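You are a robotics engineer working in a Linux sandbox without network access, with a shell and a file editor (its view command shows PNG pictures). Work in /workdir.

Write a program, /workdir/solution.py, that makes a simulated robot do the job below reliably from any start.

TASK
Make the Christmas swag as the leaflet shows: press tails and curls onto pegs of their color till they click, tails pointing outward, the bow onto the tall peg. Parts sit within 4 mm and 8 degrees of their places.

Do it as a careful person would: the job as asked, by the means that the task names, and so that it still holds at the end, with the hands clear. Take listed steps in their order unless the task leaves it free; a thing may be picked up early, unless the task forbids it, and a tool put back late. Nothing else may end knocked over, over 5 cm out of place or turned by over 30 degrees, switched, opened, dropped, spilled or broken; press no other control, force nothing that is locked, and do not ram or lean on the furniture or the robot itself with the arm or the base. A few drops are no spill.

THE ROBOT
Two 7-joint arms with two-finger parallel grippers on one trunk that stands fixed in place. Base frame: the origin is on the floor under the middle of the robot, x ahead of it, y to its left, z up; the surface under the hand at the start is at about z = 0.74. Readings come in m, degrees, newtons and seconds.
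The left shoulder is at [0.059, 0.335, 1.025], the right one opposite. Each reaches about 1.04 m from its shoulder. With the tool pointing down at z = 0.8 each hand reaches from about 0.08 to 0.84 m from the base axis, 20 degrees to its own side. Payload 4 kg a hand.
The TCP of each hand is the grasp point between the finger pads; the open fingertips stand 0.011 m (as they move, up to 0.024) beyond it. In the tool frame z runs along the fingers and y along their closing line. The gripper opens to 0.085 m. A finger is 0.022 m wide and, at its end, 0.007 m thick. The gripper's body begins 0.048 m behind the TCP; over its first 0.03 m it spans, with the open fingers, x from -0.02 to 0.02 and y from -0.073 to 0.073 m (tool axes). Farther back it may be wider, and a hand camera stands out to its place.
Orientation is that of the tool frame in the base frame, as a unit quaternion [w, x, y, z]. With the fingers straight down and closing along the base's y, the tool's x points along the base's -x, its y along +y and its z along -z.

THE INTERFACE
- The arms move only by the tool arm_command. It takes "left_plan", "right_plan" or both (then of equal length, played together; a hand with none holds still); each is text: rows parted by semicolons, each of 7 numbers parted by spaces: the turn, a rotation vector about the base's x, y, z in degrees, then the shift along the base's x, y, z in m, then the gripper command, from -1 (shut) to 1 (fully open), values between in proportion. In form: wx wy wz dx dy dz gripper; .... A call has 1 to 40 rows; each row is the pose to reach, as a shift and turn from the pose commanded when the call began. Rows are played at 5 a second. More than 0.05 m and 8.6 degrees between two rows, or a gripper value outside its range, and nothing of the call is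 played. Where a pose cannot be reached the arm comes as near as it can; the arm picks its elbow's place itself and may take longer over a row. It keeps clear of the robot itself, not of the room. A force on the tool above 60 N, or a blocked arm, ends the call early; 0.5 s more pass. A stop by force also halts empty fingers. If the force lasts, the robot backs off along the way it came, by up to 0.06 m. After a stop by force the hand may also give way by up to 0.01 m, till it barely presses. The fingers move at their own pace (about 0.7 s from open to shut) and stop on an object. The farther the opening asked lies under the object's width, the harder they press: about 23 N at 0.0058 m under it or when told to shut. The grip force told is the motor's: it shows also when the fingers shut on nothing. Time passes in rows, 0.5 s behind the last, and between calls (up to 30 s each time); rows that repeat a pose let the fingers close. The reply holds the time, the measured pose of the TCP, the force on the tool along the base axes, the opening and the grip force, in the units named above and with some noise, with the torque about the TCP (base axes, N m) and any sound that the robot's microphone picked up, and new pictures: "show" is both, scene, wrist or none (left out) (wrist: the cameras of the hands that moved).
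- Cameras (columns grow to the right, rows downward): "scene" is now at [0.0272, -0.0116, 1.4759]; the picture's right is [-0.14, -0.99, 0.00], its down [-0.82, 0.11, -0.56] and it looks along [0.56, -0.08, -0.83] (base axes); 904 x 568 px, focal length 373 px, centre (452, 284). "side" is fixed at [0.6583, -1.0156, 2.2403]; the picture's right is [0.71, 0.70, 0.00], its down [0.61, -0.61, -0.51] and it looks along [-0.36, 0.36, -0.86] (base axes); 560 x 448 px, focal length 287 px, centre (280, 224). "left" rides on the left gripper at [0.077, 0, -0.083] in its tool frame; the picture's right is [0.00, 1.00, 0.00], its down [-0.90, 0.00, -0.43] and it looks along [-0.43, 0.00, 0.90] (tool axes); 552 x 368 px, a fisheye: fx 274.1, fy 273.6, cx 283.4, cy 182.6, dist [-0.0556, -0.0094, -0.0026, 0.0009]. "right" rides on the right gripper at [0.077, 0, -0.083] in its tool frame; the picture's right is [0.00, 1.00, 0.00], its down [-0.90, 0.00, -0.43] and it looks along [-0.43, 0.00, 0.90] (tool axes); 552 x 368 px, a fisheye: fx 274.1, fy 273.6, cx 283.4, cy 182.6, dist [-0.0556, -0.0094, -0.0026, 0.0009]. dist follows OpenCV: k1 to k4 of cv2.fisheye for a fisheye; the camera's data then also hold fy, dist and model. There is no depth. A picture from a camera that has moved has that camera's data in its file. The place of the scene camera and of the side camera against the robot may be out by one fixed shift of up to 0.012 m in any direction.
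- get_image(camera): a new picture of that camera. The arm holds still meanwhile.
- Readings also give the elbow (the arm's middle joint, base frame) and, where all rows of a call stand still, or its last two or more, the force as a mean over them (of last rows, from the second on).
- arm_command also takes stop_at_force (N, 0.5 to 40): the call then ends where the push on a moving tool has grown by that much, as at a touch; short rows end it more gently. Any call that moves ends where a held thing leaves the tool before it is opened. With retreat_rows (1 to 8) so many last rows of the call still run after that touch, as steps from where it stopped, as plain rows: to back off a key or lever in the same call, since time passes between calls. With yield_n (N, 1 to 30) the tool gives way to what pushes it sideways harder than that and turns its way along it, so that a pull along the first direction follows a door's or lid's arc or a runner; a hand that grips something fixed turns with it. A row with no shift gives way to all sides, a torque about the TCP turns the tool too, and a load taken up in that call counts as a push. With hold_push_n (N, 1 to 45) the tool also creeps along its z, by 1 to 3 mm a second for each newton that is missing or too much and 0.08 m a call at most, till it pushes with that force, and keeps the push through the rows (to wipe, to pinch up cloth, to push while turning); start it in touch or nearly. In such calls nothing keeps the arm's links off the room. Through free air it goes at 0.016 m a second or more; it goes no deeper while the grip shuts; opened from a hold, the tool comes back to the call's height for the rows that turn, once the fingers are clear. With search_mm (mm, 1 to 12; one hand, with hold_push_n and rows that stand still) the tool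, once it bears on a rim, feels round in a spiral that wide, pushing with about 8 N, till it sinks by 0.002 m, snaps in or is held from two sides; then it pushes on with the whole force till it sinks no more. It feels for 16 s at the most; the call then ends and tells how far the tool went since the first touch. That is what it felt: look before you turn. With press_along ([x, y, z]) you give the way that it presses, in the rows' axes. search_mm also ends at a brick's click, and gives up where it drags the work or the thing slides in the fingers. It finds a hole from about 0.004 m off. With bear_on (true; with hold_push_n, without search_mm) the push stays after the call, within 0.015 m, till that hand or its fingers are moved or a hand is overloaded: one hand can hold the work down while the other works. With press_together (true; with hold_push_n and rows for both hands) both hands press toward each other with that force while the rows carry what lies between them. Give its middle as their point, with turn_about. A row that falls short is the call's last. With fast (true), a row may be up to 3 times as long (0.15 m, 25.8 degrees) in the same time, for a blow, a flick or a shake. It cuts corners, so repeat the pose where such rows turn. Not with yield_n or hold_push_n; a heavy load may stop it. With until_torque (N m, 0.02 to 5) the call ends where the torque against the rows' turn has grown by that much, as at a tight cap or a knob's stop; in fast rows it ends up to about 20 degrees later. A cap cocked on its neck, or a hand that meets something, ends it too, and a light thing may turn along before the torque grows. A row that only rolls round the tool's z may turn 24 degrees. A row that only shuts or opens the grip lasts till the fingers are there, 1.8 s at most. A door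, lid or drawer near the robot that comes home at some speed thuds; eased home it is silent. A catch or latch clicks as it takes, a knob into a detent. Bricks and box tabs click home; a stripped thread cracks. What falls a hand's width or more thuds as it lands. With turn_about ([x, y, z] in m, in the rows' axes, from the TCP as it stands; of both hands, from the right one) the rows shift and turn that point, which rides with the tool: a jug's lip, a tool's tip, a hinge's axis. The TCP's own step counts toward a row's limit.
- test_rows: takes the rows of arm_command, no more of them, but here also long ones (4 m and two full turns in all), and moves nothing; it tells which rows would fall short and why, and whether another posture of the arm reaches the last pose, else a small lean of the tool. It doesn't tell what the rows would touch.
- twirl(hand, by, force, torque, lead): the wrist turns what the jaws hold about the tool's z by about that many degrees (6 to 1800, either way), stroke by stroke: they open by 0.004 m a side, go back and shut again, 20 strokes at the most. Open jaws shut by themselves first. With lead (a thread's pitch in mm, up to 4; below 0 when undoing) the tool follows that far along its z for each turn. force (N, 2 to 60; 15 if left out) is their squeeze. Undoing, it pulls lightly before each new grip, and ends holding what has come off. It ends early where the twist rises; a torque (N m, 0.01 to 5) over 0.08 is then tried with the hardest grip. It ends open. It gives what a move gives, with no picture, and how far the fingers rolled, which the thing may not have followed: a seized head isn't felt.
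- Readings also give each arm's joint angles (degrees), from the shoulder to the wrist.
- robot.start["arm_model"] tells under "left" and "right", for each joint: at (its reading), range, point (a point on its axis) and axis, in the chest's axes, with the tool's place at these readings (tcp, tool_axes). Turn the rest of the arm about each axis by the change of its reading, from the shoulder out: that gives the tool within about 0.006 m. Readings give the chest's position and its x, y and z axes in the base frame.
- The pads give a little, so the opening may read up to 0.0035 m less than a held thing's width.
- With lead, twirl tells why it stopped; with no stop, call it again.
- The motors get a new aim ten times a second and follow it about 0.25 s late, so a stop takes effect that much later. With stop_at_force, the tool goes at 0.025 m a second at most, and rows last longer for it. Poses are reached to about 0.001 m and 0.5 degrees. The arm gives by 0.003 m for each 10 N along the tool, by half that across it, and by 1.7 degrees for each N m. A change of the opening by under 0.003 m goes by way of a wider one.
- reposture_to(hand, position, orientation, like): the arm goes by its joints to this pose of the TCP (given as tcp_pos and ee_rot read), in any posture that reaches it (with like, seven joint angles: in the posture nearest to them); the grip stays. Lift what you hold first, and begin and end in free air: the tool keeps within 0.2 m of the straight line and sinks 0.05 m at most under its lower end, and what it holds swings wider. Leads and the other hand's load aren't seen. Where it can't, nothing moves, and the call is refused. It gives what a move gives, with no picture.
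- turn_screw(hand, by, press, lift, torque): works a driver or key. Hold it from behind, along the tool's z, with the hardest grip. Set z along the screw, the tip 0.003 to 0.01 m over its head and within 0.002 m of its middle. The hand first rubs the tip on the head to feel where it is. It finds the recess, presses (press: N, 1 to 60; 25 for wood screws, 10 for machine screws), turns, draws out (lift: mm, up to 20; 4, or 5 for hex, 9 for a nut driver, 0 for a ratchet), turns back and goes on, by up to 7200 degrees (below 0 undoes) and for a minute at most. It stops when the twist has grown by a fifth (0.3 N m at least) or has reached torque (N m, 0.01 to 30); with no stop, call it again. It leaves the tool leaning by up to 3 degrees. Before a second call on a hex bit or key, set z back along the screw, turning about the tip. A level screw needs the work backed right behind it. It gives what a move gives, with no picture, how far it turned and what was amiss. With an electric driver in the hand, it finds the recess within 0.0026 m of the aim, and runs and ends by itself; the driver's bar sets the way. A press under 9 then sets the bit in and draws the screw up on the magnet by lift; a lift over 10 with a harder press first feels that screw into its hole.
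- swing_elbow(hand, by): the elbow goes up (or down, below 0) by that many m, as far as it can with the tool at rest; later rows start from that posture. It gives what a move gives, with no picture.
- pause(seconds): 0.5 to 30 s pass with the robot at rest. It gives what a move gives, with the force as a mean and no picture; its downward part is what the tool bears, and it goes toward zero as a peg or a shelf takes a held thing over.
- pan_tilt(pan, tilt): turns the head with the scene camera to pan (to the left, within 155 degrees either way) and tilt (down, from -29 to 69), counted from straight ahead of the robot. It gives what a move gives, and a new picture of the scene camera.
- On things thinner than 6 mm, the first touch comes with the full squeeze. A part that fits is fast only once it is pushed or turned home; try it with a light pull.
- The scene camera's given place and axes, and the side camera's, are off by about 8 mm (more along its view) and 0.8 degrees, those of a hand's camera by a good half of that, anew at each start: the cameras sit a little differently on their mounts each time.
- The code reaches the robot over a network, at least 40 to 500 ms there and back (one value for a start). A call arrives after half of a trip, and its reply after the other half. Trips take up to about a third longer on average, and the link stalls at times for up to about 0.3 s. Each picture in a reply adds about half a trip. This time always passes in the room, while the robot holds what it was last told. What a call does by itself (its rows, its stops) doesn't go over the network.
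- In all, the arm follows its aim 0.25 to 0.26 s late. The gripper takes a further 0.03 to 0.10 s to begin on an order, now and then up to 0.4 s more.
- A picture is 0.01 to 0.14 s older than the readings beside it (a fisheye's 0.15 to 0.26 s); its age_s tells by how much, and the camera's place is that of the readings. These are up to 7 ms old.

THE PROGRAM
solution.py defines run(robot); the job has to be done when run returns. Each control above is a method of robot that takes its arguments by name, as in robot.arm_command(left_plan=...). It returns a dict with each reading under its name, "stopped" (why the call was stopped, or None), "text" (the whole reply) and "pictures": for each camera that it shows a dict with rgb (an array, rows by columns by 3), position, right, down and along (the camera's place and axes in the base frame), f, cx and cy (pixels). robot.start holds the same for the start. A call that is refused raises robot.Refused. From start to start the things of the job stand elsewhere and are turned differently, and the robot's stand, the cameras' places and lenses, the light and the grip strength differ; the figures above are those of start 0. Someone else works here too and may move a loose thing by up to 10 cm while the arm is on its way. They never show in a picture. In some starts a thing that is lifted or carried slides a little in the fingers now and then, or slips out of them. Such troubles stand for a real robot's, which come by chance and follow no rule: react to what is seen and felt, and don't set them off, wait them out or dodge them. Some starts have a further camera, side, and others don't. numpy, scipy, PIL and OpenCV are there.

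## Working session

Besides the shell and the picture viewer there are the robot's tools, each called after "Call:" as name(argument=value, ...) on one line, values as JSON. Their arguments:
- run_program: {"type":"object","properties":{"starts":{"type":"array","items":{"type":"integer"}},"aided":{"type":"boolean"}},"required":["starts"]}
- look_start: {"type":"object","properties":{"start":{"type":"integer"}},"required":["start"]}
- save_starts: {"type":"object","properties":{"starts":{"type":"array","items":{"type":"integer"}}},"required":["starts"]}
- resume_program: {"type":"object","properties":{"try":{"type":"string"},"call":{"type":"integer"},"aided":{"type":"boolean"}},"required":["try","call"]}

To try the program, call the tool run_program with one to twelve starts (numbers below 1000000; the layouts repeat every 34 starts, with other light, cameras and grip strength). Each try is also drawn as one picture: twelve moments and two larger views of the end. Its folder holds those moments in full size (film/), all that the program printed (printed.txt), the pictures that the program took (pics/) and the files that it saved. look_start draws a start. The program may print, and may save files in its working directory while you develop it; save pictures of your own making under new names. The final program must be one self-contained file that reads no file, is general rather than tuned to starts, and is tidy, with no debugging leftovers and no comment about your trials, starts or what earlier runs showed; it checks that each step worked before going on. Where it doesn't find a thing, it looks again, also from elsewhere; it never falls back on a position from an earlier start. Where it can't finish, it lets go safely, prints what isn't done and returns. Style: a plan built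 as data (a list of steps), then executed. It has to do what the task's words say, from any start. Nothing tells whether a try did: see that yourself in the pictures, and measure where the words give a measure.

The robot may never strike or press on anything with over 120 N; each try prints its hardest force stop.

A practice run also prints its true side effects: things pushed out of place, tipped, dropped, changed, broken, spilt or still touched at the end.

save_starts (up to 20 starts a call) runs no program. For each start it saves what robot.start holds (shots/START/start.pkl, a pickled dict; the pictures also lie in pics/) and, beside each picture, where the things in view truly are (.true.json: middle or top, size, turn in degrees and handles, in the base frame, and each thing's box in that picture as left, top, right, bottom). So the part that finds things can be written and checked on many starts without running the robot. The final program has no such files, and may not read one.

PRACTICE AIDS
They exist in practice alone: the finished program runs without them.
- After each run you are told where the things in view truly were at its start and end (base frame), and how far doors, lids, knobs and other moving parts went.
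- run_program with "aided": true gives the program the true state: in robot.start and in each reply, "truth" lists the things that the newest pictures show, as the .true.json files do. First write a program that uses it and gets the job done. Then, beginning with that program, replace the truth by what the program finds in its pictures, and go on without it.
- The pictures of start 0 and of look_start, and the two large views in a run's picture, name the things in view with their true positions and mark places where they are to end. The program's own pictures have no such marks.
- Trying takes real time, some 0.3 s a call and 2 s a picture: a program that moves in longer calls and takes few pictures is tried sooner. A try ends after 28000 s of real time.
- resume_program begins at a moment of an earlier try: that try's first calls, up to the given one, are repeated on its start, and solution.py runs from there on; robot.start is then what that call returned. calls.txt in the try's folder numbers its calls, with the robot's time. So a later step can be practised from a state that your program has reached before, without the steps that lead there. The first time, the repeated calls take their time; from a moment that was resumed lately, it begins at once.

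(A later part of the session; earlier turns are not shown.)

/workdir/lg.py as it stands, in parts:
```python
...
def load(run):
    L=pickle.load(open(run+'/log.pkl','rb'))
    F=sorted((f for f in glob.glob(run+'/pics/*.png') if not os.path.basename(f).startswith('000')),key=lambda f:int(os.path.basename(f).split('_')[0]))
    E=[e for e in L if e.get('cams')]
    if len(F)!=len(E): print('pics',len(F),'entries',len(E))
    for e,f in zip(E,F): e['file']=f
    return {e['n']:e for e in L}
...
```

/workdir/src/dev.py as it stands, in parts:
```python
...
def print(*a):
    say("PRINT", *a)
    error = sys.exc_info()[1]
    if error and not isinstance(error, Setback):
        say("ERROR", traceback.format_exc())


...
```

View /workdir/runs/021_start45/film.png

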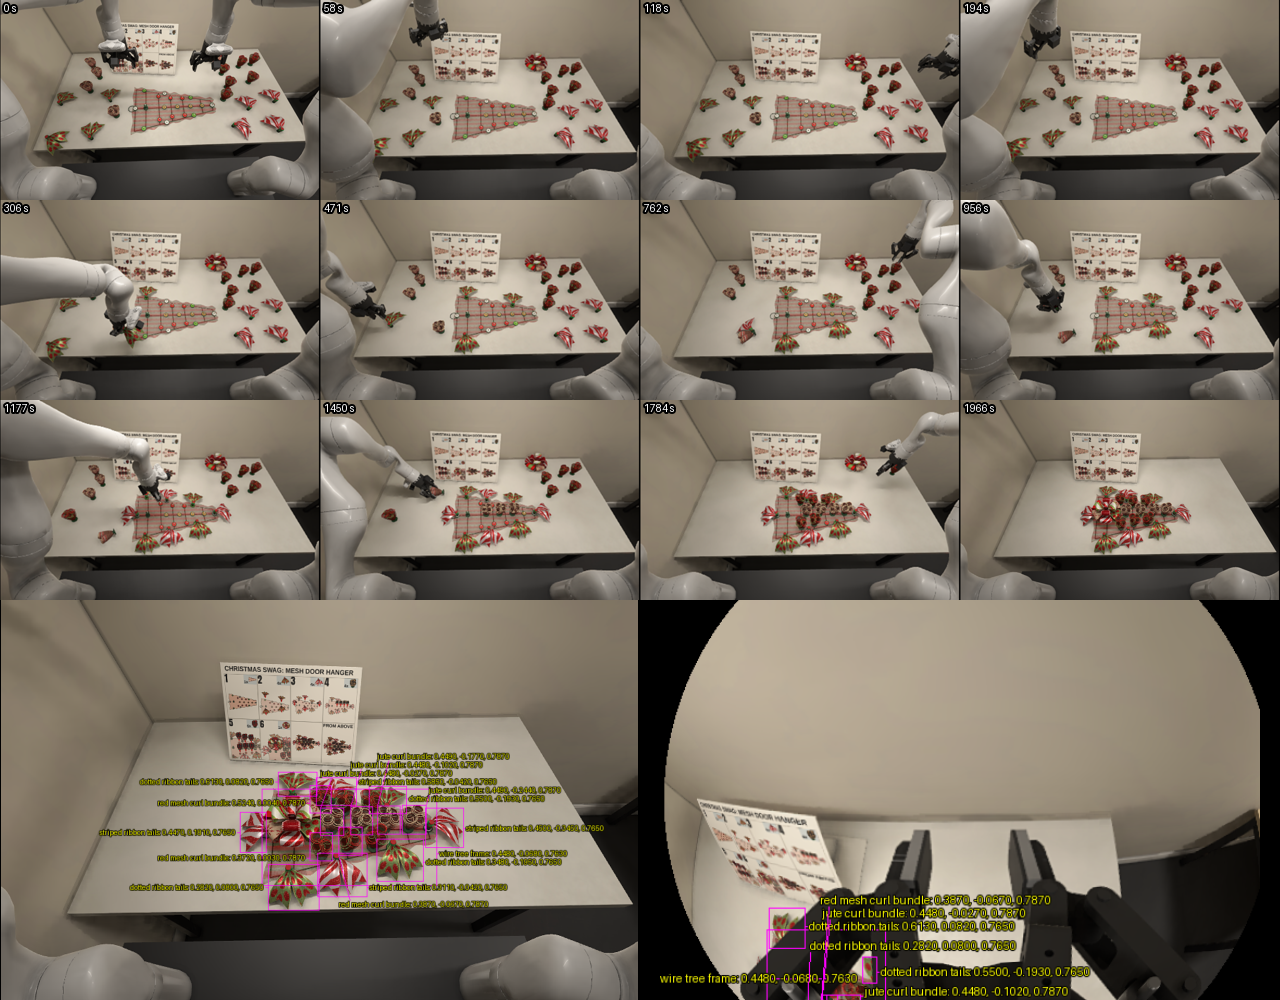

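```bash
cd /workdir; python3 - <<'E'
import pickle,numpy as np
L=pickle.load(open('runs/021_start45/log.pkl','rb'))
for e in L[236:262]:
    h='right';r=[x.split() for x in (e['kw'].get('right_plan') or '').split(';') if x.strip()]
    print(e['n'],e['call'][:4],e['tags'][-2:],e[h+'_tcp_pos'],'F',e[h+'_contact_force'],'J',np.round(e[h+'_joint angles']).astype(int).tolist(),len(r),(e.get('stopped') or '')[8:18])
st=L[241]['state'];print(st['table'].round(2).ravel(),[(n[:3],p[:2,3].round(2).tolist()) for n,p,_,_ in st['loose'] if p[1,3]>0])
print(L[246]['kw']['right_plan'][-330:])
E
```

```text
236 arm_ ('pick_up', 'picture') [0.2773, -0.6158, 0.7733] F [0.1, -0.6, 0.0] J [-31, 37, 31, 124, -40, 29, 101] 2 
237 arm_ ('mount', 'pick_up') [0.2769, -0.6155, 0.7932] F [0.6, -0.6, -0.8] J [-28, 34, 35, 124, -38, 33, 100] 3 
238 arm_ ('press_on', 'travel') [0.3368, -0.3561, 0.8887] F [-0.2, -1.0, -0.3] J [26, 11, 37, 131, -11, 41, 56] 10 
239 arm_ ('press_on', 'travel') [0.4214, 0.0152, 0.8886] F [0.1, 0.4, 0.4] J [54, 35, 17, 90, -11, 57, 43] 10 
240 arm_ ('press_on', 'travel') [0.4478, 0.1283, 0.8876] F [-0.5, 0.5, 0.9] J [56, 47, 14, 65, -11, 69, 47] 4 
241 arm_ ('press_on', 'picture') [0.4481, 0.1292, 0.8878] F [0.8, 0.5, -0.2] J [56, 47, 14, 65, -11, 69, 47] 2 
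242 arm_ ('mount', 'press_on') [0.448, 0.1277, 0.8434] F [-0.1, 0.4, 0.3] J [56, 49, 14, 69, -12, 62, 45] 16 in row 12 
243 arm_ ('regroup', 'rise') [0.4469, 0.1281, 0.936] F [0.3, 0.4, -0.1] J [56, 44, 14, 61, -10, 75, 43] 4 
244 arm_ ('set_down', 'travel') [0.3386, 0.2481, 0.9366] F [0.1, -0.2, 0.1] J [73, 51, 24, 49, -18, 82, -15] 9 
245 arm_ ('set_down', 'picture') [0.3386, 0.2479, 0.9365] F [0.9, -0.2, -0.6] J [73, 51, 24, 49, -18, 82, -16] 2 
246 arm_ ('put_aside', 'set_down') [0.3289, 0.2663, 0.8365] F [-1.3, 1.0, 1.8] J [71, 61, 22, 46, -22, 79, -15] 7 in row 7 (
247 arm_ ('regroup', 'rise') [0.3288, 0.2659, 0.9375] F [-0.2, 0.0, 0.9] J [70, 58, 21, 35, -21, 93, -18] 5 
248 arm_ ('set_down', 'travel') [0.339, 0.2491, 0.9368] F [0.2, 0.3, -0.5] J [68, 58, 22, 33, -20, 96, -18] 3 
249 arm_ ('set_down', 'picture') [0.3392, 0.2491, 0.937] F [0.1, -0.1, 0.0] J [68, 58, 22, 33, -20, 96, -18] 2 
250 arm_ ('put_aside', 'set_down') [0.3281, 0.268, 0.8356] F [-0.9, 1.3, 2.5] J [71, 62, 21, 45, -22, 79, -15] 7 in row 7 (
251 arm_ ('regroup', 'rise') [0.3275, 0.267, 0.9371] F [-0.3, 1.3, -1.0] J [70, 58, 21, 33, -20, 94, -18] 5 
252 arm_ ('set_down', 'travel') [0.34, 0.2491, 0.9381] F [-0.3, -0.4, 1.3] J [68, 58, 21, 33, -20, 96, -18] 3 
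253 arm_ ('set_down', 'picture') [0.3399, 0.249, 0.9377] F [0.2, -0.3, -0.6] J [68, 58, 21, 33, -20, 96, -18] 2 
254 arm_ ('put_aside', 'set_down') [0.3262, 0.2691, 0.8343] F [-0.4, 1.0, 2.0] J [71, 61, 20, 46, -22, 79, -15] 7 in row 7 (
255 arm_ ('regroup', 'rise') [0.3269, 0.2682, 0.9373] F [-1.1, -0.1, -0.4] J [69, 58, 20, 34, -20, 93, -18] 5 
256 arm_ ('set_down', 'travel') [0.3394, 0.2485, 0.9381] F [-0.6, 0.2, 0.1] J [68, 58, 21, 33, -19, 96, -18] 3 
257 arm_ ('set_down', 'picture') [0.3394, 0.2486, 0.9374] F [-0.2, -0.2, 0.1] J [68, 58, 21, 33, -19, 96, -18] 2 
258 arm_ ('put_aside', 'set_down') [0.3396, 0.2494, 0.8026] F [-0.3, -0.7, 5.1] J [70, 64, 21, 47, -21, 77, -14] 7 
259 arm_ ('put_aside', 'set_down') [0.3394, 0.249, 0.8027] F [-0.3, 0.6, 1.7] J [70, 63, 20, 48, -21, 77, -14] 20 in row 3 (
260 arm_ ('set_down', 'let_go') [0.3394, 0.2484, 0.8029] F [0.6, 0.2, 0.1] J [70, 63, 20, 48, -21, 77, -15] 4 
261 arm_ ('set_down', 'let_go') [0.34, 0.2484, 0.8377] F [-0.1, 0.1, -1.4] J [70, 61, 20, 46, -20, 81, -15] 4 
[ 0.23 -0.76  0.93  0.63] [('jut', [0.69, 0.38]), ('jut', [0.58, 0.42]), ('jut', [0.78, 0.44])]
0.00015 -0.03909 -1.00000; -1.95437 2.36204 -0.16877 0.00028 0.00022 -0.05864 -1.00000; -2.60429 3.15067 -0.22494 0.00037 0.00029 -0.07819 -1.00000; -3.25342 3.93993 -0.28105 0.00046 0.00037 -0.09773 -1.00000; -3.90179 4.72984 -0.33710 0.00056 0.00044 -0.11728 -1.00000; -4.54938 5.52038 -0.39308 0.00065 0.00051 -0.13683 -1.00000
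```

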